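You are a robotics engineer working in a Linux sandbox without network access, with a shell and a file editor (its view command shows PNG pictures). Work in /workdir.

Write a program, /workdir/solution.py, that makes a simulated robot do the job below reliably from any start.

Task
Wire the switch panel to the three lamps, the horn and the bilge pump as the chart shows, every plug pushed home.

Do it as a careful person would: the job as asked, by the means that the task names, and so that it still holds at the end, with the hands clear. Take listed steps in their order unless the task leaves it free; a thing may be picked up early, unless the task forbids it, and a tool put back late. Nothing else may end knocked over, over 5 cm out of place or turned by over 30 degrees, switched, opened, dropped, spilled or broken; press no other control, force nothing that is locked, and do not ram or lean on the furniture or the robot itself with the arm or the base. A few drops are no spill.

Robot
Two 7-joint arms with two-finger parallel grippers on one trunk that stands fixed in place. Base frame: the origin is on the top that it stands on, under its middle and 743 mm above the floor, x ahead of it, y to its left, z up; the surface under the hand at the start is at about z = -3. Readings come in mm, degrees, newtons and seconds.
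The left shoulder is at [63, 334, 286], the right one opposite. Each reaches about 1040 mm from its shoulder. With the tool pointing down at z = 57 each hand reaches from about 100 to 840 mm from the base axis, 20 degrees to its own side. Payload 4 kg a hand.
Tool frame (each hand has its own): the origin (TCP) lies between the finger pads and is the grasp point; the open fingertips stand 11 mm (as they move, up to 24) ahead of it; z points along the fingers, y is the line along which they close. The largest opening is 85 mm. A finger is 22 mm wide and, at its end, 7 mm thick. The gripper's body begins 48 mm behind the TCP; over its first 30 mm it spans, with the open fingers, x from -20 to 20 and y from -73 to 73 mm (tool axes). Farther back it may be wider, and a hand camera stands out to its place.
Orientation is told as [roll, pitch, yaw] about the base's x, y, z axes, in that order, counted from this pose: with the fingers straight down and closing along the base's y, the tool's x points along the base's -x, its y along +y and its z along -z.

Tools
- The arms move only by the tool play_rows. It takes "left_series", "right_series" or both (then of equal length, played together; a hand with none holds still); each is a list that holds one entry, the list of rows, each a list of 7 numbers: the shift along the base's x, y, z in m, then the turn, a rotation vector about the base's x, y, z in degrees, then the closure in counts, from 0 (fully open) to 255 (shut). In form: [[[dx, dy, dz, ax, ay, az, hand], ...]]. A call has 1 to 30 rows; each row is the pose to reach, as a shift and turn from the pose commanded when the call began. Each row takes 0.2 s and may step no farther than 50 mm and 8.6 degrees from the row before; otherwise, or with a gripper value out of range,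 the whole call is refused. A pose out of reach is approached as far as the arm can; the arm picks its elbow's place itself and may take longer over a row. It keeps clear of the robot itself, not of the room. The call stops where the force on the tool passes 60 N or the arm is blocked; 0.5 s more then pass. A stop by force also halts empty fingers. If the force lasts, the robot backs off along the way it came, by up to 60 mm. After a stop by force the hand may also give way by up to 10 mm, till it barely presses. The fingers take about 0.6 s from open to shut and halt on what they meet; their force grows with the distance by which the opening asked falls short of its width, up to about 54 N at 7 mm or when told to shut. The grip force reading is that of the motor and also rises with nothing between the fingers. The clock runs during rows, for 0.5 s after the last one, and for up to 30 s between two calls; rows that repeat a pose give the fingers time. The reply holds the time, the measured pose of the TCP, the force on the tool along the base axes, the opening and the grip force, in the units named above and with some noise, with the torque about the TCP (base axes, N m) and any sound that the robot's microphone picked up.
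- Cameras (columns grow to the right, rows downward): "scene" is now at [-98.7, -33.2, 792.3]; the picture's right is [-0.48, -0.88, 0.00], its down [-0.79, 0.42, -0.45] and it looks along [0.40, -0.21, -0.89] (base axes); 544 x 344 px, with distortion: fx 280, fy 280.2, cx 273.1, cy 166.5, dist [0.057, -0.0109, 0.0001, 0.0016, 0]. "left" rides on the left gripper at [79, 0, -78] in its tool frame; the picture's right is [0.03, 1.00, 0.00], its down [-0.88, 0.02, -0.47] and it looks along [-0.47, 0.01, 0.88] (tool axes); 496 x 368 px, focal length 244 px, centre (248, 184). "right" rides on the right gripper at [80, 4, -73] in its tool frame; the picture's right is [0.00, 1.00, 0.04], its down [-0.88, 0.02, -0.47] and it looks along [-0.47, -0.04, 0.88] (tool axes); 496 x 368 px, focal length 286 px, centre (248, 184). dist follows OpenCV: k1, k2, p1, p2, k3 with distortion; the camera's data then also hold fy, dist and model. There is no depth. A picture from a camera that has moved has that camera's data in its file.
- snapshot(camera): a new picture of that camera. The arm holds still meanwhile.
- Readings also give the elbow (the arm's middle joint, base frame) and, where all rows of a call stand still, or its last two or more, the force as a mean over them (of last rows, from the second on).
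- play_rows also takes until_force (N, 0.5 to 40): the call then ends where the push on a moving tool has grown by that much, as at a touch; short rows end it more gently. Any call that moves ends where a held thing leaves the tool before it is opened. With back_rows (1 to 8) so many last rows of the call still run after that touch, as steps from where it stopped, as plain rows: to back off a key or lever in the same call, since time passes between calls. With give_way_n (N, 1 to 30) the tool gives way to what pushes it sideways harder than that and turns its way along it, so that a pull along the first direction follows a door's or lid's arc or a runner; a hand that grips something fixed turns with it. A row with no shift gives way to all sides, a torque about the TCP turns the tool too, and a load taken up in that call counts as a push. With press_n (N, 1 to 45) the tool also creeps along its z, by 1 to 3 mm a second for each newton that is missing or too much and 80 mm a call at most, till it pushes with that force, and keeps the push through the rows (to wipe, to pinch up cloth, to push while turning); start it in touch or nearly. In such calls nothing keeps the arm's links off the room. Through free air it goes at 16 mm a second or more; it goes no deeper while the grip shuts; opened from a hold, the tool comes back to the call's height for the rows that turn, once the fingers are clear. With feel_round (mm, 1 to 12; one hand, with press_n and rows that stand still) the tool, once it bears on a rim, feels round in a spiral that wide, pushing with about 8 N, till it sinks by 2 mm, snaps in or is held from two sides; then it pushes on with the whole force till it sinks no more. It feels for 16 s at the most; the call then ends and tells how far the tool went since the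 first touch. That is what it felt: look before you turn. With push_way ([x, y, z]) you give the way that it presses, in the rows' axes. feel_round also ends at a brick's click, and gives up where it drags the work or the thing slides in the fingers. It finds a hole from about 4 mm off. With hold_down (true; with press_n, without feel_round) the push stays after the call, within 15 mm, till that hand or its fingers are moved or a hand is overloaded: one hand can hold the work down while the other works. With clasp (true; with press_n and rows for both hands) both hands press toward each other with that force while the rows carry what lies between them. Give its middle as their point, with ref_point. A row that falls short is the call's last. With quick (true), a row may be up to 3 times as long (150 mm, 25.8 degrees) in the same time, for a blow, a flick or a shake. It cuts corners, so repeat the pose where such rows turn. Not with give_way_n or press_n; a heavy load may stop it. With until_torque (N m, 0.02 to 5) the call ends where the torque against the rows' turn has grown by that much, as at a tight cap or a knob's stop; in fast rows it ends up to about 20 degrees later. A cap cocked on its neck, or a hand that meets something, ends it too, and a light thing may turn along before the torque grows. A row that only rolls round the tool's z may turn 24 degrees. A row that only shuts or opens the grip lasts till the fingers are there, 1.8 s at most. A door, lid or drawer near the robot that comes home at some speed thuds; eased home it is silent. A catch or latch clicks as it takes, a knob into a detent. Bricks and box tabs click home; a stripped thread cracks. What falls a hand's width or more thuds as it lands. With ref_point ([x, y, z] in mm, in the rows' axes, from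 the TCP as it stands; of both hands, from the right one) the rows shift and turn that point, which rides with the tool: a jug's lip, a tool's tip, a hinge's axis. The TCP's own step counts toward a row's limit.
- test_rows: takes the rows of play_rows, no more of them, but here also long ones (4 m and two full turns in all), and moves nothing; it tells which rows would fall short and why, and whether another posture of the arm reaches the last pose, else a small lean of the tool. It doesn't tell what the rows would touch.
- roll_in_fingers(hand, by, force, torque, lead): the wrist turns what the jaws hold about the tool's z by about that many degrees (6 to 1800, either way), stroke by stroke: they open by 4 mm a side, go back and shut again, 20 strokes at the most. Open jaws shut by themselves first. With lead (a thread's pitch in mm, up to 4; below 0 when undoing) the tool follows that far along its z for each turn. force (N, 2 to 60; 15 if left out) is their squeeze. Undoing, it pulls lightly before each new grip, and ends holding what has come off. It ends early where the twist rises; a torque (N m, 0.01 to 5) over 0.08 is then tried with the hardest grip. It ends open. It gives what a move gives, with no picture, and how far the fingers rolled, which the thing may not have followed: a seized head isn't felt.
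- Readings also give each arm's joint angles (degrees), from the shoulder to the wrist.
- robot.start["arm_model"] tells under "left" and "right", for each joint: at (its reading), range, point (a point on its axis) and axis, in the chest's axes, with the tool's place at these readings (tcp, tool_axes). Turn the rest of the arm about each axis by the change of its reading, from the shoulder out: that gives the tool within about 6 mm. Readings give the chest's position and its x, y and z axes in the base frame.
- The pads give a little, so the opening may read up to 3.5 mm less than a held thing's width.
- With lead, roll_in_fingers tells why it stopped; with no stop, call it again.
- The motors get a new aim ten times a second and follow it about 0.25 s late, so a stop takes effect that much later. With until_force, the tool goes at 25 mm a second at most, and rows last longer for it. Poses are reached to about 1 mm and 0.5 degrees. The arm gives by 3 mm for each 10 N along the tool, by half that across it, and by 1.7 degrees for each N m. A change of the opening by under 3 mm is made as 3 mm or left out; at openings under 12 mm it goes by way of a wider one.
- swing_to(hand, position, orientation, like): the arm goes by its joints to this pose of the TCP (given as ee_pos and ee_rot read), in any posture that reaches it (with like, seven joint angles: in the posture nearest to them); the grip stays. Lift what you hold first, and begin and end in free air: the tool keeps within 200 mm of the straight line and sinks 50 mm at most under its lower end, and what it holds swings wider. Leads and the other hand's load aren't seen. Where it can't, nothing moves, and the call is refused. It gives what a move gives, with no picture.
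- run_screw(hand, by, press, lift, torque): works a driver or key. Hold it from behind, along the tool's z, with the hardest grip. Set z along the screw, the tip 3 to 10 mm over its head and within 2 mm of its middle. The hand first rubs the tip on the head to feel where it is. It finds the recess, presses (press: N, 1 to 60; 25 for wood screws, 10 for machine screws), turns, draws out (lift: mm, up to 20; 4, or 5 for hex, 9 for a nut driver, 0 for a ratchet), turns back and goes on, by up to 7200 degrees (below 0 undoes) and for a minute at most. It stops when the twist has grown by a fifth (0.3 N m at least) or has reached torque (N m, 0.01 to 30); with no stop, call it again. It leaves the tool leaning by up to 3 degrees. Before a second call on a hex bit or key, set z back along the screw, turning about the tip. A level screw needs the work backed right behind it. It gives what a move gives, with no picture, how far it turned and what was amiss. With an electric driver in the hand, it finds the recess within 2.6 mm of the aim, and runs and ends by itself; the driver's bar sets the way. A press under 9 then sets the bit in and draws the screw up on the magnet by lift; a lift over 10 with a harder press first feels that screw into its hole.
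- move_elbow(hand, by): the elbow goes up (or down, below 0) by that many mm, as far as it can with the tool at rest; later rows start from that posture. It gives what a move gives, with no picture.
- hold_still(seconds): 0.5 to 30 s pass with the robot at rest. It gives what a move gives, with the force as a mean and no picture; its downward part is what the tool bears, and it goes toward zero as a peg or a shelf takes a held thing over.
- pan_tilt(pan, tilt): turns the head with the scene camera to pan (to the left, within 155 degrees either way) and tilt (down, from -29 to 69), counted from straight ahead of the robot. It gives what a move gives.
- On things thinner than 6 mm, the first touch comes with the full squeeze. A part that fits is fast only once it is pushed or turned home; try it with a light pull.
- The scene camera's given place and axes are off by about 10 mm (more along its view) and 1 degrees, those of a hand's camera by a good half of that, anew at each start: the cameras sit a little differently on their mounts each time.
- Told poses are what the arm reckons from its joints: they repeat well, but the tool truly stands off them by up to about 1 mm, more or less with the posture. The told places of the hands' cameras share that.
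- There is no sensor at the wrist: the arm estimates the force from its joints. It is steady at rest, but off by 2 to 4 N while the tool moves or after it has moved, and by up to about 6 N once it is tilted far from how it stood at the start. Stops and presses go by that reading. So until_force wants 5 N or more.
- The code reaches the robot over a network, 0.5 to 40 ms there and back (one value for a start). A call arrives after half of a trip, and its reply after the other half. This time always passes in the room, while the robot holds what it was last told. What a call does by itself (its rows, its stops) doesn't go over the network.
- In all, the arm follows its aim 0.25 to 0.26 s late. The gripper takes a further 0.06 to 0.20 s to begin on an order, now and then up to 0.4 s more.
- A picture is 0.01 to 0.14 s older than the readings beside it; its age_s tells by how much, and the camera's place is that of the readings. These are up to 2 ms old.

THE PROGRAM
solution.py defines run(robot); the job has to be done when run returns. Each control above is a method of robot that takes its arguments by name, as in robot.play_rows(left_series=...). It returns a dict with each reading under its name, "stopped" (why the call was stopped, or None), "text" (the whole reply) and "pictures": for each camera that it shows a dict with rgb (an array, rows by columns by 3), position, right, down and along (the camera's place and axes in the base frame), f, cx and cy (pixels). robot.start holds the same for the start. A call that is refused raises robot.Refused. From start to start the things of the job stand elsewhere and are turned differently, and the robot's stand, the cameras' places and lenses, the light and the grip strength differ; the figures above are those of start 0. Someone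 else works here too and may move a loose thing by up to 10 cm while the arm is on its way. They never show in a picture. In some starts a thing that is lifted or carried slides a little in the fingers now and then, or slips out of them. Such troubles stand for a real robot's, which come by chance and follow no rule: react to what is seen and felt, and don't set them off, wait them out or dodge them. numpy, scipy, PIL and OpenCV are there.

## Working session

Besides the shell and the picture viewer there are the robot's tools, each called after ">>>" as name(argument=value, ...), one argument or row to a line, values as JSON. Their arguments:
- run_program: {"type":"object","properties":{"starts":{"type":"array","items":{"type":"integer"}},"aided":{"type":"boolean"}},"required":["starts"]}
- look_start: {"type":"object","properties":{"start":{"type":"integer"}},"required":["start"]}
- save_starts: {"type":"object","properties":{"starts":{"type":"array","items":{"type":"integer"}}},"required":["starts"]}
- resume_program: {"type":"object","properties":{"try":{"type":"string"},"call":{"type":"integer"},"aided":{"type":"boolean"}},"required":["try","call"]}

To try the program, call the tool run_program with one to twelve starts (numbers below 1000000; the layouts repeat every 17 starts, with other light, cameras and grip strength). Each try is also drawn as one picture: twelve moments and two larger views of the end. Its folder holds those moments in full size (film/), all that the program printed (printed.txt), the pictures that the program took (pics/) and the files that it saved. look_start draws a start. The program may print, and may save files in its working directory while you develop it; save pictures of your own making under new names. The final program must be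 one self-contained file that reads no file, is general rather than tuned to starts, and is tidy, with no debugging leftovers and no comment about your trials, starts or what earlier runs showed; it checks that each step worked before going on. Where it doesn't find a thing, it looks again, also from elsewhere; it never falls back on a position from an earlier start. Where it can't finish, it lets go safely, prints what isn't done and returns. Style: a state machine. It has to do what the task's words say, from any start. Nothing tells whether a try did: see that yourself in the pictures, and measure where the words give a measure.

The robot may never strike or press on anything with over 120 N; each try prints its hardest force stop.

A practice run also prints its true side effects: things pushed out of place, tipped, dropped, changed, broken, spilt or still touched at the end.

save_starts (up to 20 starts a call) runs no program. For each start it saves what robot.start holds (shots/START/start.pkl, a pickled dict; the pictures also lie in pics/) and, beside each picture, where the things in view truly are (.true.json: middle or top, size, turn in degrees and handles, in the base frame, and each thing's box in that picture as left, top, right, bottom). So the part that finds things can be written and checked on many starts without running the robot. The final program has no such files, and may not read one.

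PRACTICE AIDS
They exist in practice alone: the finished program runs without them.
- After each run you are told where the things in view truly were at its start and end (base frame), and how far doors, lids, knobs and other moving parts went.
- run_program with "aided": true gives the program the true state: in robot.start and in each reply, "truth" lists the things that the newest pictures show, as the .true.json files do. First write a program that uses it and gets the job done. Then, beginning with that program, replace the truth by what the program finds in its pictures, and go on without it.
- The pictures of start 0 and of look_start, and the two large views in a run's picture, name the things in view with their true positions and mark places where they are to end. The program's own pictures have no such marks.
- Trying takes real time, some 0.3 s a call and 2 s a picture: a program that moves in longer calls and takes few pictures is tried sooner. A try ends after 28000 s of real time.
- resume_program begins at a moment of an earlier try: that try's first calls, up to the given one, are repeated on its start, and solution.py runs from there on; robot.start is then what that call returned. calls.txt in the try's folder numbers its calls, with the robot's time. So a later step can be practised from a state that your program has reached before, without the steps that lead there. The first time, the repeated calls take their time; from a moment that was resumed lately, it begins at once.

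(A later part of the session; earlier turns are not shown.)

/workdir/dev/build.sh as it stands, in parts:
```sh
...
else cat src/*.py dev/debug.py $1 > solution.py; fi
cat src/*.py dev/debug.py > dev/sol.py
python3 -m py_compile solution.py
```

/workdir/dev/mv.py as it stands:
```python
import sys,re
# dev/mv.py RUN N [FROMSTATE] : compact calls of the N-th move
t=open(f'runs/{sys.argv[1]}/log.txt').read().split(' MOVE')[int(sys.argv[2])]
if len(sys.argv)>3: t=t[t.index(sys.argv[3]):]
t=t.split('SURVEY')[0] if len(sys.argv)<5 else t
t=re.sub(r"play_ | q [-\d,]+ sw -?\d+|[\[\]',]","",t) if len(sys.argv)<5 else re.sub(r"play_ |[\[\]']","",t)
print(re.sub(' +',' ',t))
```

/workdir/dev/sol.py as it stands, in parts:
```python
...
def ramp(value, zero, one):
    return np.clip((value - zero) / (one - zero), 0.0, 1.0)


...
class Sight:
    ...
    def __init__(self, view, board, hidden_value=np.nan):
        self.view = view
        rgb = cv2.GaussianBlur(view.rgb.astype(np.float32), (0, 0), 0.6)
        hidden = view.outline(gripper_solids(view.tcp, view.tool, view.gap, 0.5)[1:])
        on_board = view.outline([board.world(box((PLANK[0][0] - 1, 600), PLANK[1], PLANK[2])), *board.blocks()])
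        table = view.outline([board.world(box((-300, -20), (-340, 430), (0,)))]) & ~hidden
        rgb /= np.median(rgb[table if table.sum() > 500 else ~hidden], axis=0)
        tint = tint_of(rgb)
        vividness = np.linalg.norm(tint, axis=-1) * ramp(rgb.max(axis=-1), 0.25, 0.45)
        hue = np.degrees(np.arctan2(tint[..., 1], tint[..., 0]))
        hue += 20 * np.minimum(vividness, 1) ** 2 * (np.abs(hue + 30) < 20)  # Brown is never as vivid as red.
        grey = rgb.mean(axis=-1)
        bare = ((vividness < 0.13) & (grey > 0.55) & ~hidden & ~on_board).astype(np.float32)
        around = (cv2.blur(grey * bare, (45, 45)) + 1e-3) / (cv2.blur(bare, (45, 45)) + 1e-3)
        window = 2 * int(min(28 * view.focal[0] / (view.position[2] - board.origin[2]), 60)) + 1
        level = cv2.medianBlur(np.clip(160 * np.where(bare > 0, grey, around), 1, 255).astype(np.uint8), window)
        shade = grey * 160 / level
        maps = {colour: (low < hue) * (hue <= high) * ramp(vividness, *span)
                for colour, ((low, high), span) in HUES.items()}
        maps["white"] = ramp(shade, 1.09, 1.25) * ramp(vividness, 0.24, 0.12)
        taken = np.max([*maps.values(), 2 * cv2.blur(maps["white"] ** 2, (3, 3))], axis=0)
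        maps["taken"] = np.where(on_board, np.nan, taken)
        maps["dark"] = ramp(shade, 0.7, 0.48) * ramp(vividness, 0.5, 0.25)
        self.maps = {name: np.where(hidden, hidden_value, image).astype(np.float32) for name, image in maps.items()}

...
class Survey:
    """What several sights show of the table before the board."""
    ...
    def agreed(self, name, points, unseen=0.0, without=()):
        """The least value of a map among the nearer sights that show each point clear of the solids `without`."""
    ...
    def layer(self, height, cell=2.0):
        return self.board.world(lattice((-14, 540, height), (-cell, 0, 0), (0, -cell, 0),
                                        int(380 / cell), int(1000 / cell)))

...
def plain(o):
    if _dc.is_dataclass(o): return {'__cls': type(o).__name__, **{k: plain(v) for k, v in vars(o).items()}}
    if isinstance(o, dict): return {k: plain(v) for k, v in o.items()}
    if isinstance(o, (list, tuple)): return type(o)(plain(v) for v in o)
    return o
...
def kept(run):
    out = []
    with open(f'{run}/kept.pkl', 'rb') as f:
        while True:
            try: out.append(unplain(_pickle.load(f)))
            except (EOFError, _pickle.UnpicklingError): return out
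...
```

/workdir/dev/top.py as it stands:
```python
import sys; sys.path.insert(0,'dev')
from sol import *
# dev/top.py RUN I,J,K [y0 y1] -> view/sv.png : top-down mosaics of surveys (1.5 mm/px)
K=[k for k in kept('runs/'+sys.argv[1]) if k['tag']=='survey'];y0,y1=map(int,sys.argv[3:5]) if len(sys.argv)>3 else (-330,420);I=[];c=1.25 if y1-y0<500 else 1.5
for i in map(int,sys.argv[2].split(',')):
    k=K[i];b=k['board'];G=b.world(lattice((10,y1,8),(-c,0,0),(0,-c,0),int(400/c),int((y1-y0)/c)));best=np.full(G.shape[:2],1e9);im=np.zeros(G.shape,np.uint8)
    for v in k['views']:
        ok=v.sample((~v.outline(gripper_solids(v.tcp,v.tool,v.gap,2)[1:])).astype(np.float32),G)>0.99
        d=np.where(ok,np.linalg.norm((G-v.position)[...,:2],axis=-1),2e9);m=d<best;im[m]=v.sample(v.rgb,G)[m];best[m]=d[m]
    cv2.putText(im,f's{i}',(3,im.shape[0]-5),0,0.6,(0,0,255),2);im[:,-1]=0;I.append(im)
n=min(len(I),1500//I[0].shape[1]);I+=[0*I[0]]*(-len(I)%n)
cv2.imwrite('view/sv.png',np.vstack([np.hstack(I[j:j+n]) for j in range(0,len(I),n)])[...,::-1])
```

View /workdir/view/sv.png

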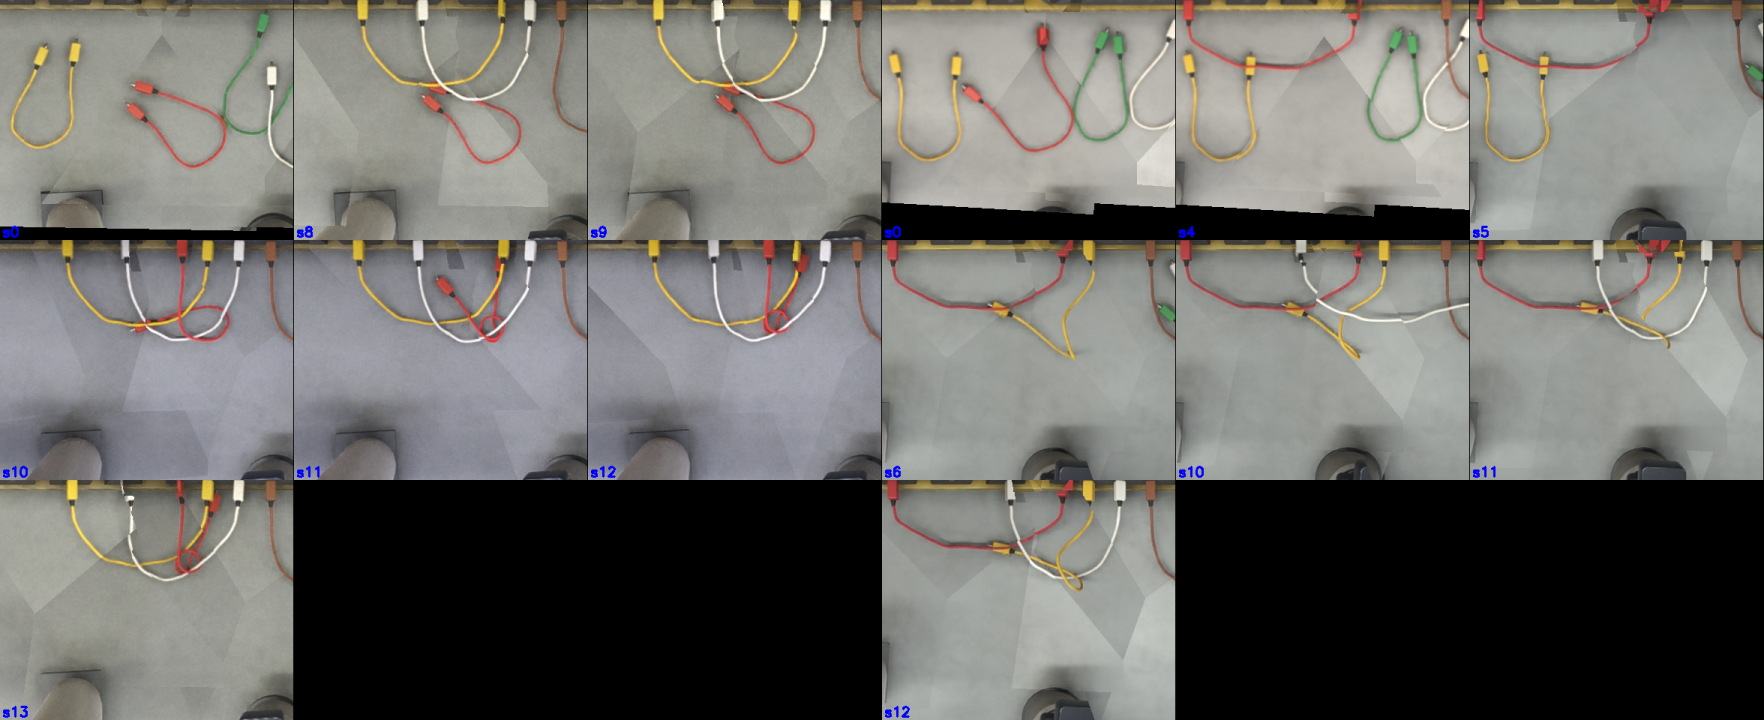

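```bash
cd /workdir && python3 dev/top.py 021_start173 0,3,4,6,7,8,10,13,22 -330 400; python3 dev/mv.py 021_start173 4 FIND_HOLE | cut -c1-100 | head -36; grep -h " plugs" runs/021_start173/log.txt | sed -n '1p;4p;$p' | cut -c1-330
```

```text
FIND_HOLE
 #185 t296.7 r 382.0 -186.6 48.9 -0.1 4.9 2.5 F 0.0 -1.3 1.4 g 15.8 
 #186 t297.6 r 384.6 -186.5 49.0 0.4 5.4 2.6 F 0.1 -1.3 1.1 g 15.8 
 #187 t298.5 r 385.1 -186.3 49.1 -0.2 5.2 3.2 F -3.7 -1.1 2.1 g 15.8 
 #188 t299.4 r 385.2 -186.1 49.1 -0.2 5.3 2.9 F -6.6 -0.9 0.8 g 15.8 
 #189 t304.9 r 386.2 -186.0 52.1 -0.1 4.8 2.6 F -7.5 -0.8 7.5 g 15.5 
 way left 8.3 {}
PUSH
 #190 t305.9 r 386.6 -186.3 52.4 0.3 5.6 3.0 F -14.0 -0.8 8.1 g 15.5 
 #191 t306.8 r 386.7 -186.0 52.6 -0.3 5.8 3.0 F -23.0 -2.9 8.1 g 15.5 
 #192 t307.7 r 391.5 -186.2 53.4 -0.1 5.1 2.8 F -23.0 -2.3 7.7 g 15.5 
 #193 t308.6 r 391.7 -186.2 53.5 0.0 5.5 2.8 F -30.1 -3.9 7.7 g 15.5 
 #194 t309.5 r 392.3 -186.2 53.0 0.0 5.8 2.8 F -35.5 -3.3 4.5 g 15.5 
 #195 t310.4 r 393.8 -186.4 52.7 0.0 5.1 2.6 F -35.2 -3.1 1.7 g 15.5 
 #196 t311.4 r 397.8 -185.9 52.4 -0.1 4.5 2.7 F -36.5 -2.3 2.1 g 15.5 
 #197 t312.3 r 398.0 -185.9 52.5 -0.1 4.7 2.7 F -38.6 -3.6 2.7 g 15.5 
 #198 t313.2 r 398.0 -185.8 52.5 -0.1 5.0 2.6 F -39.7 -4.3 2.5 g 15.5 
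 #199 t314.1 r 398.1 -185.8 52.6 -0.1 5.3 2.5 F -40.3 -4.9 0.1 g 15.5 
 #200 t315.0 r 398.1 -185.8 52.6 0.0 5.4 2.5 F -40.4 -6.2 1.8 g 15.5 
 #201 t315.9 r 398.1 -185.8 52.7 0.2 5.9 2.5 F -40.9 -5.7 1.1 g 15.8 
 #202 t316.9 r 398.1 -185.8 52.7 0.2 5.9 2.5 F -39.7 -6.7 1.4 g 15.8 
 #203 t318.3 r 397.9 -185.9 52.6 0.1 5.4 2.6 F -1.4 -0.6 1.5 g 15.5 stopped in row 2 (right hand): t
 #204 t319.2 r 397.9 -185.9 52.6 0.2 5.5 2.6 F -1.2 -0.8 1.6 g 15.5 
 way left -3.2 
 #205 t320.5 r 395.9 -185.9 51.4 -0.1 0.3 2.5 F 0.5 -0.8 0.4 g 15.5 
 #206 t321.4 r 396.0 -186.1 51.4 -0.1 0.3 3.2 F -6.9 -1.1 2.8 g 15.5 
 #207 t322.4 r 397.1 -186.3 51.4 0.1 0.9 2.9 F -14.2 -2.1 5.1 g 15.5 
 #208 t323.3 r 397.5 -186.0 51.1 -0.1 0.2 2.8 F -21.9 -2.6 4.4 g 15.5 
 #209 t324.2 r 397.6 -186.0 51.1 -0.1 0.3 2.8 F -29.3 -2.2 4.0 g 15.5 
 #210 t325.1 r 397.6 -186.0 51.1 -0.1 0.3 2.8 F -36.0 -2.6 6.0 g 15.5 
 #211 t326.0 r 397.6 -186.0 51.1 -0.1 0.5 2.6 F -37.3 -4.1 3.7 g 15.5 
 #212 t326.9 r 397.7 -185.9 51.2 0.0 0.6 2.5 F -37.4 -4.8 2.5 g 15.5 
 #213 t327.9 r 397.7 -186.0 51.2 0.2 0.6 2.5 F -37.6 -4.7 2.8 g 15.5 
 #214 t328.8 r 397.7 -186.0 51.2 0.2 0.7 2.4 F -37.9 -3.9 3.2 g 15.5 
 #215 t329.7 r 397.6 -186.0 51.1 0.2 0.6 2.3 F -37.9 -4.2 1.7 g 15.5 
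 #216 t331.1 r 397.5 -186.0 51.2 0.1 0.5 2.4 F -1.0 0.0 1.2 g 15.5 stopped in row 2 (right hand): th
 plugs r(-129,240,9 h-9 p-3 L0.86) r(-215,120,8 h-55 p0 L0.87) y(-25,166,8 h26 p-1 L0.82) y(-36,238,8 h36 p0 L0.84) w(-138,-45,8 h-2 p0 L0.83) w(-150,-120,8 h1 p0 L0.83) b(-78,-150,8 h25 p0 L0.85) b(-37,-227,8 h-1 p0 L0.82) g(-29,96,8 h-14 p0 L0.85) g(-48,60,8 h-13 p-2 L0.85)
 plugs r(-222,121,8 h-58 p0 L0.90) r(-129,240,8 h-8 p0 L0.89) y(-25,165,8 h27 p0 L0.81) y(-36,238,8 h38 p0 L0.84) w(-149,-121,8 h-178 p0 L0.75) w(-138,-91,8 h-16 p0 L0.74) g(-162,-61,13 h79 p0 L0.88)
 plugs w(-143,-100,8 h-25 p0 L0.85) w(-137,-79,8 h-45 p0 L0.72)
```

View /workdir/view/sv.png

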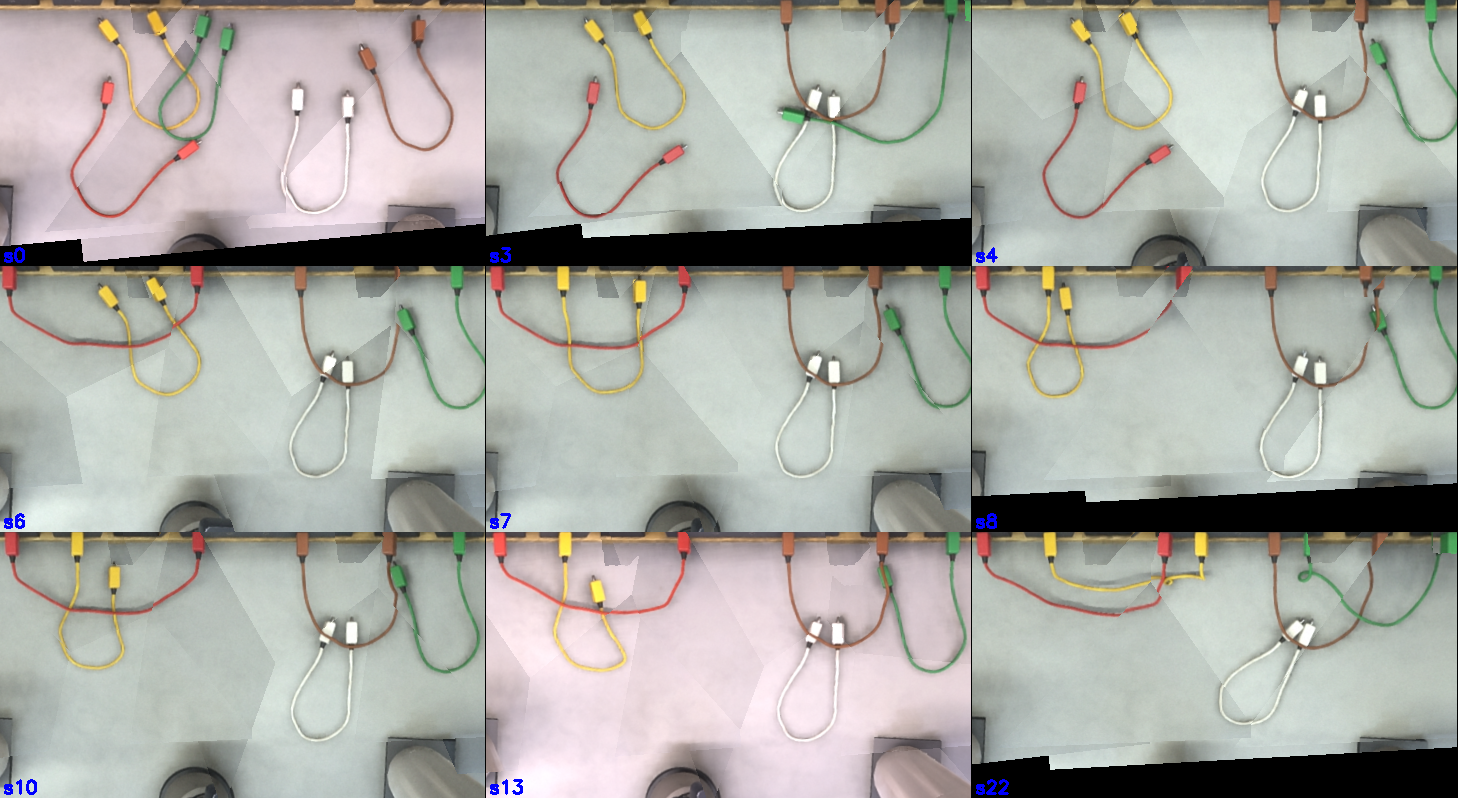

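```bash
cd /workdir
python3 dev/mv.py 021_start173 4 RECOVER | cut -c1-130; cat > /tmp/t.py <<'E'
import sys,glob;sys.path.insert(0,'dev')
import sol
from sol import *
src=open('dev/sol.py').read().replace('        maps["dark"] =','''        ridge = cv2.morphologyEx(cv2.GaussianBlur(shade, (0, 0), 0.6), cv2.MORPH_TOPHAT, np.ones((9, 9), np.uint8))
        maps["ridge"] = ramp(ridge, 0.04, 0.11) * ramp(shade, 1.0, 1.07) * ramp(vividness, 0.24, 0.12)
        maps["dark"] =''');G={'__name__':'sol'};exec(src,G);I=[]
for r in ['021_start173','021_start183','021_start186','021_start172']:
    k=[k for k in kept('runs/'+r) if k['tag']=='survey'][0];S=Survey.__new__(Survey);S.board=k['board'];S.sights=[G['Sight'](v,S.board) for v in k['views']];L=S.layer(3)[:,50:420]
    I.append(np.vstack([S.agreed(n,L) for n in ('white','ridge','taken')]))
cv2.imwrite('view/sv.png',np.clip(np.hstack(I)*255,0,255))
E
python3 /tmp/t.py
```

```text
RECOVER
 #243 t359.0 r 358.7 -188.3 53.5 0.2 10.3 2.6 F 2.0 -0.4 1.7 g 15.5 until_force 
LAY_DOWN
 #244 t361.6 r 358.8 -187.9 76.5 0.3 10.4 2.5 F -0.1 0.4 -0.2 g 15.5 until_force 
 #245 t368.1 r 339.3 -259.2 75.8 0.2 7.8 26.0 F -0.5 -0.6 0.2 g 15.8 until_force 
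 #246 t374.2 r 320.9 -326.2 76.2 -0.1 5.2 47.7 F 0.7 -0.9 0.3 g 15.8 until_force 
 #247 t379.1 r 321.9 -325.8 22.0 0.1 4.9 47.7 F 1.8 -1.0 5.2 g 15.8 until_force 
 #248 t380.4 r 321.9 -325.9 21.1 0.1 4.9 47.6 F 1.7 -0.5 2.8 g 25.7 
 #249 t383.3 r 325.4 -322.5 79.2 0.1 4.9 47.6 F -1.3 -0.9 0.2 g 25.7 until_force 
[ WARN:0@1.625] global loadsave.cpp:1063 imwrite_ Unsupported depth image for selected encoder is fallbacked to CV_8U.
```

View /workdir/view/sv.png

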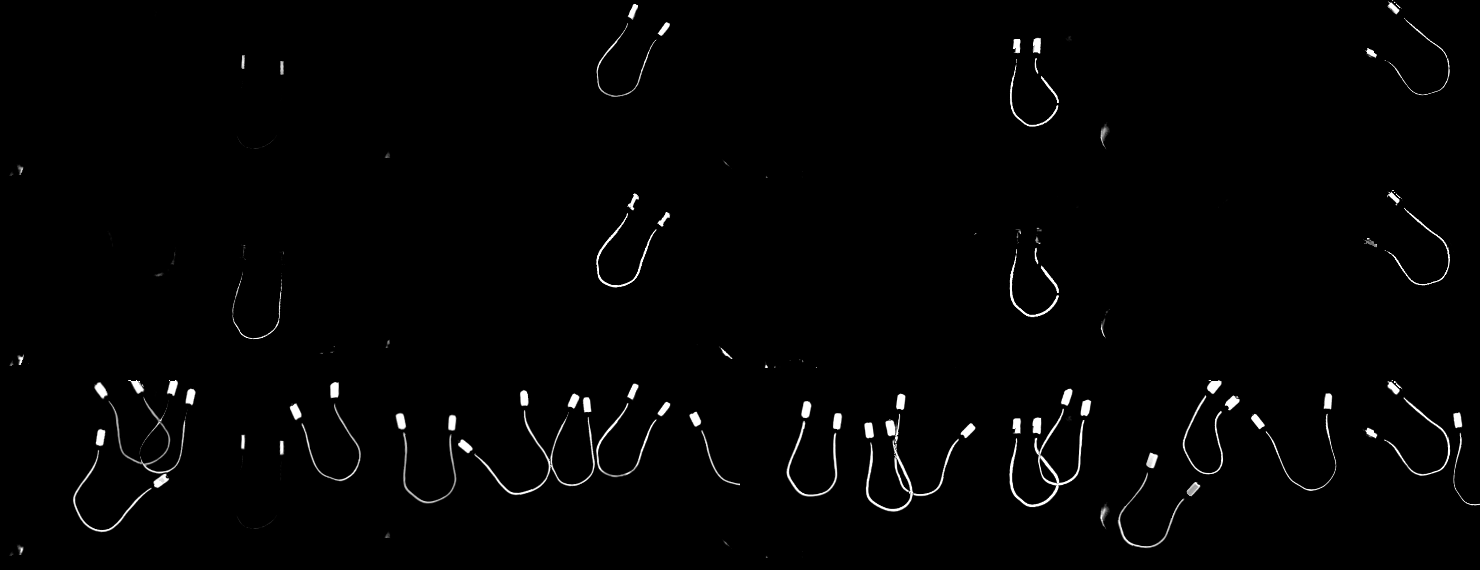

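```bash
cd /workdir && wc -l src/* && cat src/00_head.py
```

```text
   23 src/00_head.py
  133 src/10_geometry.py
  339 src/20_arm.py
  115 src/30_board.py
   81 src/35_sockets.py
   98 src/40_chart.py
  187 src/50_leads.py
  358 src/60_plan.py
  372 src/70_job.py
 1706 total
"""Wire the switch panel to the lamps, the horn and the bilge pump as the chart shows.

Units are mm, degrees, newtons and seconds. The board frame has its origin on the table under
the middle of the panel's front face, x into the sockets, y to the left and z up.
"""
import enum
import functools
import itertools
from dataclasses import dataclass, field, replace

import cv2
import numpy as np
from scipy import ndimage, optimize
from scipy.sparse import csgraph
from scipy.spatial import cKDTree, distance_matrix
from scipy.spatial.transform import Rotation

HANDS = ("left", "right")
COLOURS = ("red", "yellow", "white", "brown", "green")


class Trouble(Exception):
    """A step did not work."""
```

```bash
cd /workdir && cat src/60_plan.py
```

```text
# ---------------------------------------------------------------------------- planning

CORD_LENGTH, CORD_WIDTH = 330.0, 2 * CORD_RADIUS + 2
GRIP_DEPTH, HOVER = 18.5, 58.0
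SETTLING = (-1.0, 0.0, 0.7)  # How a plug shifts as the pads close on it, in tool axes.
IN_SOCKET = 12.0  # A plug this near to its seat has its pin in the hole.
# Places of the fingers along a plug: those that leave its front free to go home, and those that only move it.
FIRM_OFFSETS, LOOSE_OFFSETS = (-4.0, 0.0, -8.0, -12.0), (-4.0, 2.0, 8.0, 14.0, -10.0, -15.0, -19.0)
LEANS = sorted(itertools.product(range(-32, 33, 4), (0, -5, 5, -10, 10, -20, 20, -30, 30)),
               key=lambda lean: np.hypot(1.5 * lean[0], lean[1]))


@dataclass
class Grip:
    """A way to take a plug, or a piece of cord given in the form of a plug."""
    arm: Arm
    plug: Plug
    pose: Pose
    gap: float
    cost: float
    width: float

    @property
    def on_cord(self):
        return self.width == CORD_WIDTH

    @property
    def hold(self):
        return (self.plug.position - self.pose.position) @ self.pose.axes * (1, 0, 1)


@dataclass
class Move:
    """What to do next: a grip, and the socket to take the plug to or else the place to leave it at."""
    cost: float
    grip: Grip
    socket: int = None
    place: Plug = None


def gripper_points(pose, gap):
    """Points along the edges of the gripper's solids."""
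    solids = np.array(gripper_solids(pose.position, pose.axes, gap))
    shares = np.linspace(0, 1, 8)[:, None, None, None]
    return np.vstack([solids[0], (solids[1:, :4] * shares + solids[1:, 4:] * (1 - shares)).reshape(-1, 3)])


def meets_board(board, pose, gap, filled=()):
    """Whether the gripper would touch the board or the plugs in the `filled` sockets."""
    x, y, z = board.local(gripper_points(pose, gap)).T
    steps = ((PLANK[0][0] - 1.5, PLANK[2][1] + 2), (-1.5, BLOCK_TOP * board.scale + 3), (36, 122))
    beside = (y > PLANK[1][0]) & (y < PLANK[1][1])
    at_plug = (np.abs(y[:, None] - board.socket_ys()[list(filled)]) < 14).any(axis=1)
    return any((beside & (x > front) & (z < top)).any() for front, top in steps) or (
        at_plug & (x > -42) & (z < SOCKET_HEIGHT + 12)).any()


def carrying(plug, hold, roll, pitch):
    """The tool's pose that puts a held plug here; `hold` is the plug's middle in the tool frame."""
    return Pose(plug.position - tool_axes(plug.heading, roll, pitch) @ hold, plug.heading, roll, pitch)


def roll_at(arm, board, plug, hold, pitch):
    """The least roll with which the arm brings a held plug to this place, or None."""
    for roll in sorted(range(-48, 49, 3), key=abs):
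        pose = carrying(plug, hold, roll, pitch)
        if all(arm.reaches(pose.shifted(by * along(plug.heading))) for by in (6, -22)):
            return None if meets_board(board, pose, 26.0) else roll
    return None


class Planner:
    """Chooses the next move from a survey, avoiding grips like those that were `tried` before or got `snagged`."""

    def __init__(self, survey, arms, wiring, filled, tried, snagged):
        self.survey, self.board, self.arms = survey, survey.board, arms
        self.wiring, self.filled, self.tried, self.snagged = wiring, filled, tried, snagged
        self.hanging = {colour: self.cord_points(colour, (3, 11, 19, 27, 35)) for colour in set(filled.values())}

    def count(self, colour):
        """How many of a lead's plugs are home."""
        return list(self.filled.values()).count(colour)

    def wired_cord(self, colour):
        """About where a lead's cord lies once both its plugs are home, in the board's plane."""
        ends = self.board.socket_ys()[list(self.wiring[colour])]
        half, angles = np.ptp(ends) / 2, np.linspace(0, np.pi, 60)
        sag = 0.8 * np.sqrt(max((CORD_LENGTH / 2) ** 2 - half ** 2, 0))
        return np.column_stack([-40 - sag * np.sin(angles), ends.mean() + half * np.cos(angles)])

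    def cord_points(self, colour, heights):
        points = np.vstack([grid[self.survey.agreed(colour, grid) > 0.6] for grid in map(self.survey.layer, heights)])
        return points[self.board.local(points)[:, 0] < PLANK[0][0] - 8]

    def obstacles(self, plug, width):
        """Points about a plug or a piece of cord: those the fingers must miss, and cords that they may press on."""
        local = np.moveaxis(np.mgrid[3:49:5, -36:34:1.5, -33:34:1.5], 0, -1)[..., (1, 2, 0)]
        points = np.append(plug.position[:2], self.board.origin[2]) + local @ turn("z", plug.heading).T
        others = [other for other in self.survey.plugs if other is not plug]
        known = plug.solids(width / 2 + 3) + [other.solids(BODY_HALF + 1)[0] for other in others]
        low, high = points[:3], points[3:]
        cords = [low[self.survey.agreed("taken", low, without=known) > 0.6]]
        cords += [high[self.survey.agreed(colour, high) > 0.5] for colour in set(self.filled.values()) - {plug.colour}]
        hard = [np.zeros((0, 3))] + [other.surface() for other in others]
        return np.vstack(hard + cords if width == CORD_WIDTH else hard), np.vstack(cords)

    def covered(self, plug):
        """Whether another lead's cord runs over a plug."""
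        top = plug.world(box(np.arange(-12, 13, 1.5), np.arange(-4.5, 5, 1.5), (BODY_HALF,)))
        over = top + np.arange(2, 30, 4)[:, None, None] * UP
        return any((self.survey.agreed(colour, over) > 0.7).sum() > 5
                   and any((sight.at(colour, top[None]) > 0.8).sum() > 5 for sight in self.survey.sights)
                   for colour in COLOURS if colour != plug.colour)

    def placement(self, arm, plug, width, offsets, lean, obstacles):
        """The best grip with the tool at this lean, or None where the fingers find no room."""
        roll, pitch = lean[0], lean[1] + plug.pitch
        axes, grips = tool_axes(plug.heading, roll, pitch), []
        floors, overreach = ((0.8,), -0.5) if width == CORD_WIDTH else ((1.8, 2 * CORD_RADIUS + 0.6), 2.0)

        def clearance(points, tcp, gap):
            x, y, z = ((points - tcp) @ axes).T
            above = finger_reach(gap) - z
            return np.maximum(np.abs(x) - 11, np.abs(y) - gap / 2 - 7 - 0.12 * above)[above > -3].min(initial=8.0)

        for offset, left, right in itertools.product(offsets, (7.0, 4.5, 2.5), (7.0, 4.5, 2.5)):
            gap = width + left + right
            middle = plug.position + offset * plug.frame[:, 0] + (left - right) / 2 * axes[:, 1]
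            room = middle[2] - self.board.origin[2] - np.abs(axes[2, :2]) @ (11, gap / 2 + 7)
            depths = [max(GRIP_DEPTH, finger_reach(width) + (room - floor) / axes[2, 2]) for floor in floors]
            hard, soft = (clearance(points, middle - depths[0] * axes[:, 2], gap) for points in obstacles)
            depth = depths[-1 if soft < 1 else 0]
            tcp = middle - depth * axes[:, 2]
            if hard > 0 and depth < finger_reach(width) + overreach:
                cost = (1.2 / (hard + 1) + 0.7 * ramp(soft, 4, -8) + 0.8 / left + 0.8 / right
                        + abs(offset - offsets[0]) / 15 + np.hypot(1.5 * lean[0], lean[1]) / 25
                        + self.bad_record(arm, tcp, plug.colour, width) + wrist_distance(arm.hand, tcp, axes) / 2000)
                grips.append(Grip(arm, plug, Pose(tcp, plug.heading, roll, pitch), gap, cost, width))
        return next((grip for grip in sorted(grips, key=lambda grip: grip.cost)
                     if not meets_board(self.board, grip.pose, grip.gap, self.filled) and arm.reaches(grip.pose)), None)

    def bad_record(self, arm, position, colour, width):
        """The cost of repeating a grip that has not helped."""
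        distances = [(np.linalg.norm(position - grip.pose.position), grip.arm) for grip in self.tried]
        return (sum((1.5 * (distance < 5) + (distance < 30)) * (1 if by is arm else 0.6) for distance, by in distances)
                + 3 * sum(grip.plug.colour == colour and grip.width == width for grip in self.snagged))

    def best_grip(self, arm, plug, width, offsets, obstacles, suits=lambda pitch: True):
        """The grip with the least lean that the arm reaches and whose pitch suits what is to follow."""
        def free(lean):
            poses = [carrying(plug, (offset, 0, GRIP_DEPTH + 2), *lean) for offset in (min(offsets), max(offsets))]
            return any(arm.reaches(pose) and not meets_board(self.board, pose, width + 5) for pose in poses)

        leans = (lean for lean in LEANS if suits(lean[1]) and free(lean))
        grips = (self.placement(arm, plug, width, offsets, lean, obstacles) for lean in itertools.islice(leans, 3))
        return min(filter(None, grips), key=lambda grip: grip.cost, default=None)

    def blockers(self, socket, plug):
        """The other loose plugs that lie under a socket's plug."""
        place = (-25, self.board.socket_ys()[socket])
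        return [other for other in self.survey.plugs
                if other is not plug and (np.abs(self.board.local(other.position)[:2] - place) < (40, 34)).all()]

    def loops_round(self, position):
        """The colours of the wired leads whose loops enclose a point."""
        place = self.board.local(position)[:2]
        cords = {colour: self.board.local(points)[:, :2] - place for colour, points in self.hanging.items()
                 if self.count(colour) == 2 and self.loop_depth(colour, place) > -35}
        return {colour for colour, cord in cords.items() if ((cord[:, 0] < 0) & (np.abs(cord[:, 1]) < 6)).sum() > 3}

    def spans(self, colour, socket):
        """Whether a socket lies between the two sockets of a lead."""
        ys = self.board.socket_ys()
        return np.prod(ys[list(self.wiring[colour])] - ys[socket]) < 0

    def fenced_in(self, plug):
        """Whether a plug lies in a wired lead's loop which it or its twin has yet to leave."""
        sockets = set(self.wiring[plug.colour]) - set(self.filled)
        return not all(self.spans(colour, socket) for colour in self.loops_round(plug.position) for socket in sockets)

    def loop_depth(self, colour, place):
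        """How far a place in the board's plane lies inside the loop that a lead makes once it is wired."""
        cord = self.wired_cord(colour)
        outline = np.vstack([cord, cord[[-1, 0]] * (0, 1)]).astype(np.float32)
        return cv2.pointPolygonTest(outline, tuple(place), True)

    def would_hook(self, plug, socket):
        """Whether taking a lead's first plug to this socket would wind its cord round a loop that lies over it."""
        ys = self.board.socket_ys()
        loops = [self.loops_round(end.position) for end in self.survey.plugs if end.colour == plug.colour]
        for colour in set.union(*loops) if self.count(plug.colour) == 0 else ():
            low, high = np.sort(ys[list(self.wiring[colour])])
            stays_in = colour in set.intersection(*loops) and self.spans(colour, socket)
            side = np.sign(self.board.local(plug.position)[1] - (low + high) / 2)
            stays_out = colour not in self.loops_round(plug.position) and side * (2 * ys[socket] - low - high) > high - low
            if not (stays_in or stays_out):
                return True
        return False

    def order_cost(self, plug, socket):
        """How much it hinders the rest of the job to take this plug to this socket now."""
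        ys = self.board.socket_ys()
        twin = sum(self.wiring[plug.colour]) - socket
        for place, cost in ((socket, -12.0), (twin, np.inf)):
            if np.linalg.norm(seat(self.board, plug.colour, place).position - plug.position) < IN_SOCKET:
                return cost
        fenced_in = any(self.fenced_in(end) for end in self.survey.plugs if end.colour == plug.colour)
        cost = 8.0 * len(self.blockers(socket, plug)) + 6.0 * fenced_in
        if twin in self.filled:
            return cost - 6
        side = np.sign(ys[socket] - ys[twin])
        for other in self.survey.plugs:
            place = self.board.local(other.position)[:2]
            if other.colour != plug.colour:
                cramped = min(np.linalg.norm((other.position - base)[:2]) for base in SHOULDERS.values()) < 340
                cost += (0.4 + 0.5 * cramped) * ramp(self.loop_depth(plug.colour, place), -35, -10)
            elif other is not plug:
                ahead = plug.frame[:, 0] + other.frame[:, 0] + 0.5 * along(self.board.heading)
                on_the_left = np.cross(ahead, plug.position - other.position)[2]
                cost += 2.0 * ramp(on_the_left * side, 20, -20) + 5.0 * ramp((ys[socket] - place[1]) * side, 130, 20)
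        hindering = [other for other in self.blockers(twin, plug) if other.colour != plug.colour]
        return cost + 2.0 * len(hindering) + 8.0 * self.would_hook(plug, socket)

    def wiring_moves(self, plug, obstacles):
        width, hold = 2 * BODY_HALF * self.board.scale, (FIRM_OFFSETS[0], 0, GRIP_DEPTH)
        for socket, arm in itertools.product(set(self.wiring[plug.colour]) - set(self.filled), self.arms):
            target = seat(self.board, plug.colour, socket)
            rolls = functools.cache(functools.partial(roll_at, arm, self.board, target, hold))
            grip = self.best_grip(arm, plug, width, FIRM_OFFSETS, obstacles, lambda pitch: rolls(pitch) is not None)
            if grip and abs(grip.pose.roll) <= 16:
                roll = roll_at(arm, self.board, target, grip.hold + SETTLING, grip.pose.pitch - plug.pitch)
                if roll is not None:
                    yield Move(grip.cost + abs(roll) / 25 + self.order_cost(plug, socket), grip, socket)

    def free_place(self, grip):
        """A place near by where the gripped plug can be left and taken again with ease."""
        plug, cell = grip.plug, 2.0
        grid = self.survey.layer(5.0, cell)
        taken = np.max([self.survey.agreed("taken", grid + z * UP, 1.0) for z in (-2, 5, 15, 25)], axis=0) > 0.6
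        way = np.linalg.norm((grid - plug.position)[..., :2], axis=-1)
        taken &= ~((way < 45) & (np.abs((grid - plug.position) @ plug.frame[:, 1]) < 11))
        costs = 6 * ramp(ndimage.distance_transform_edt(~taken) * cell, 38, 12) + way / 90 + 4 * (way < 35)
        flat = self.board.local(grid)[..., :2]
        costs += 8 * ramp(flat[..., 0], -85, -55) + 2 * ramp(flat[..., 0], -200, -300)
        heading = self.board.heading + float(np.clip(wrap(plug.heading - self.board.heading), -45, 45))
        for twin in self.survey.plugs:
            if twin.colour == plug.colour and 10 < np.linalg.norm(twin.position - plug.position) < 40:
                away = plug.frame[:, 1] * np.sign((plug.position - twin.position) @ plug.frame[:, 1])
                costs += 5 * ramp((grid - plug.position) @ away, 130, 0)
        for colour, sockets in self.wiring.items():
            home = [socket for socket in sockets if socket in self.filled]
            if colour != plug.colour:
                inside = np.vstack([self.wired_cord(colour) * (share, 1) for share in np.linspace(0.2, 1, 7)])
                costs += (0.7 + 3 * len(home)) * ramp(cKDTree(inside).query(flat)[0], 45, 15)
            elif home:
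                reach = np.linalg.norm(flat - (-40, self.board.socket_ys()[home[0]]), axis=-1)
                costs += 8 * ramp(reach, CORD_LENGTH - 110, CORD_LENGTH - 50)
        places = grid[::4, ::4].reshape(-1, 3)[np.argsort(costs[::4, ::4], axis=None)]
        places = (Plug(plug.colour, place + (BODY_HALF * self.board.scale - 5) * UP, heading) for place in places)
        return next((place for place in places
                     if grip.arm.reaches(carrying(place, grip.hold, 0, grip.pose.pitch - plug.pitch))
                     and grip.arm.reaches(carrying(place, grip.hold, 0, 0))), None)

    def shifting_moves(self, plug, obstacles, cost):
        for arm in self.arms:
            grip = self.best_grip(arm, plug, 2 * BODY_HALF * self.board.scale, LOOSE_OFFSETS, obstacles)
            place = grip and self.free_place(grip)
            if place:
                yield Move(cost + 0.7 * grip.cost, grip, place=place)

    def cord_pieces(self, colour, end):
        """Straight pieces of a lead's cord, each with its distance along the cord from an end."""
        points = self.cord_points(colour, (CORD_RADIUS, 8, 14, 20))
        plugs = [plug for plug in self.survey.plugs if plug.colour == colour]
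        for plug in plugs + [seat(self.board, colour, socket) for socket in self.wiring[colour] if socket in self.filled]:
            points = points[np.linalg.norm((points - plug.position)[:, :2], axis=1) > (28 if plug.likeness else 70)]
        points = np.vstack([end, points[::1 + len(points) // 1500]])
        hops = distance_matrix(points[:, :2], points[:, :2]) + 0.01
        ways = csgraph.dijkstra(hops * (1 + 4 * ramp(hops, 8, 30)), indices=0)
        tried = []
        for index in np.argsort(ways)[1:]:
            point = points[index]
            if len(tried) == 24:
                break
            if any(np.linalg.norm((point - place)[:2]) < 14 for place in tried):
                continue
            tried.append(point)
            near = points[1:][hops[index, 1:] < 14]
            middle = near.mean(axis=0)
            if len(near) >= 8 and np.linalg.norm((middle - point)[:2]) < 4:
                line = np.linalg.svd((near - middle)[:, :2])[2][0]
                heading = self.board.heading + float(wrap(2 * (heading_of(line) - self.board.heading))) / 2
                middle[2] = max(middle[2] - 8, self.board.origin[2] + CORD_RADIUS)
                yield Plug(colour, middle, heading), ways[index]

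    def tugging_moves(self, colour, end, cost):
        """Moves that draw a lead's end away from where it is hemmed in or hidden, by a free piece of its cord."""
        others = [points for other, points in self.hanging.items() if other != colour]
        others = cKDTree(np.vstack(others + [self.board.origin])[:, :2])
        lengths = np.arange(10.0, 91.0 if self.count(colour) else 151.0, 5.0)
        wanted = np.clip(self.board.local(end)[0] + 215, 50, lengths[-1])
        for piece, way in self.cord_pieces(colour, end):
            paths = piece.position + turn("z", np.arange(0, 360, 20))[:, None, :, 0] * lengths[:, None]
            depth = -self.board.local(paths)[..., 0]
            free = np.cumprod((others.query(paths[..., :2])[0] > 19) & (depth > 55) & (depth < 320), axis=1)
            remoteness = np.linalg.norm(piece.position - end)
            gains = free * (np.linalg.norm(paths - end, axis=-1) - remoteness + depth - depth[:, 0].mean()) / 2
            gains = (np.minimum(gains, wanted) - 0.05 * lengths).ravel()
            if gains.max() < 20 or self.count(colour) == 0 and self.loops_round(piece.position):
                continue
            places = paths.reshape(-1, 3)
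            obstacles = self.obstacles(piece, CORD_WIDTH)
            for arm in self.arms:
                grip = self.best_grip(arm, piece, CORD_WIDTH, (0.0,), obstacles)
                for index in np.argsort(-gains)[:(gains >= 20).sum()] if grip else ():
                    if arm.reaches(grip.pose.shifted(places[index] - piece.position)):
                        yield Move(cost + grip.cost + way / 100 + 2 * (1 - gains[index] / wanted), grip,
                                   place=replace(piece, position=places[index]))
                        break

    def hidden_end(self, colour):
        """The likeliest place of a plug that is not seen: where its cord comes nearest to the board."""
        points = self.cord_points(colour, (CORD_RADIUS, 7))
        for plug in self.survey.plugs:
            points = points[(np.linalg.norm(points - plug.position, axis=1) > 45) | (plug.colour != colour)]
        return max(points, key=lambda point: self.board.local(point)[0], default=self.board.origin)

    def next_move(self, active):
        """The cheapest move; changing from the `active` arm costs a little."""
        moves, stuck = [], []

        def cheapest():
            return min((move.cost for move in moves), default=np.inf)

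        obstacles = {id(plug): self.obstacles(plug, 2 * BODY_HALF * self.board.scale) for plug in self.survey.plugs}
        for plug in self.survey.plugs:
            begun, covered = self.count(plug.colour) > 0, self.covered(plug)
            buried = covered or self.fenced_in(plug)
            direct = [] if covered else list(self.wiring_moves(plug, obstacles[id(plug)]))
            moves += direct
            if buried or min((move.grip.cost for move in direct), default=np.inf) > 3:
                stuck.append((plug, buried, -2.5 if begun else 3.5))
            elif begun:
                stuck += [(other, self.covered(other) or self.fenced_in(other), -2.5)
                          for other in self.blockers(direct[0].socket, plug)]
        for plug, buried, cost in stuck:
            if cost < cheapest() and not buried:
                moves += self.shifting_moves(plug, obstacles[id(plug)], cost)
            if cost + 1.5 < cheapest():
                moves += self.tugging_moves(plug.colour, plug.world(np.array([BOOT_END, 0, 0])), cost + 0.5)
        for colour in COLOURS:
            known = sum(plug.colour == colour for plug in self.survey.plugs) + self.count(colour)
            if known < 2 and cheapest() > 7:
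                moves += self.tugging_moves(colour, self.hidden_end(colour), 6.0)
        log_moves(self, moves)  # DEBUG
        return min(moves, key=lambda move: move.cost + 0.15 * (move.grip.arm is not active), default=None)
```

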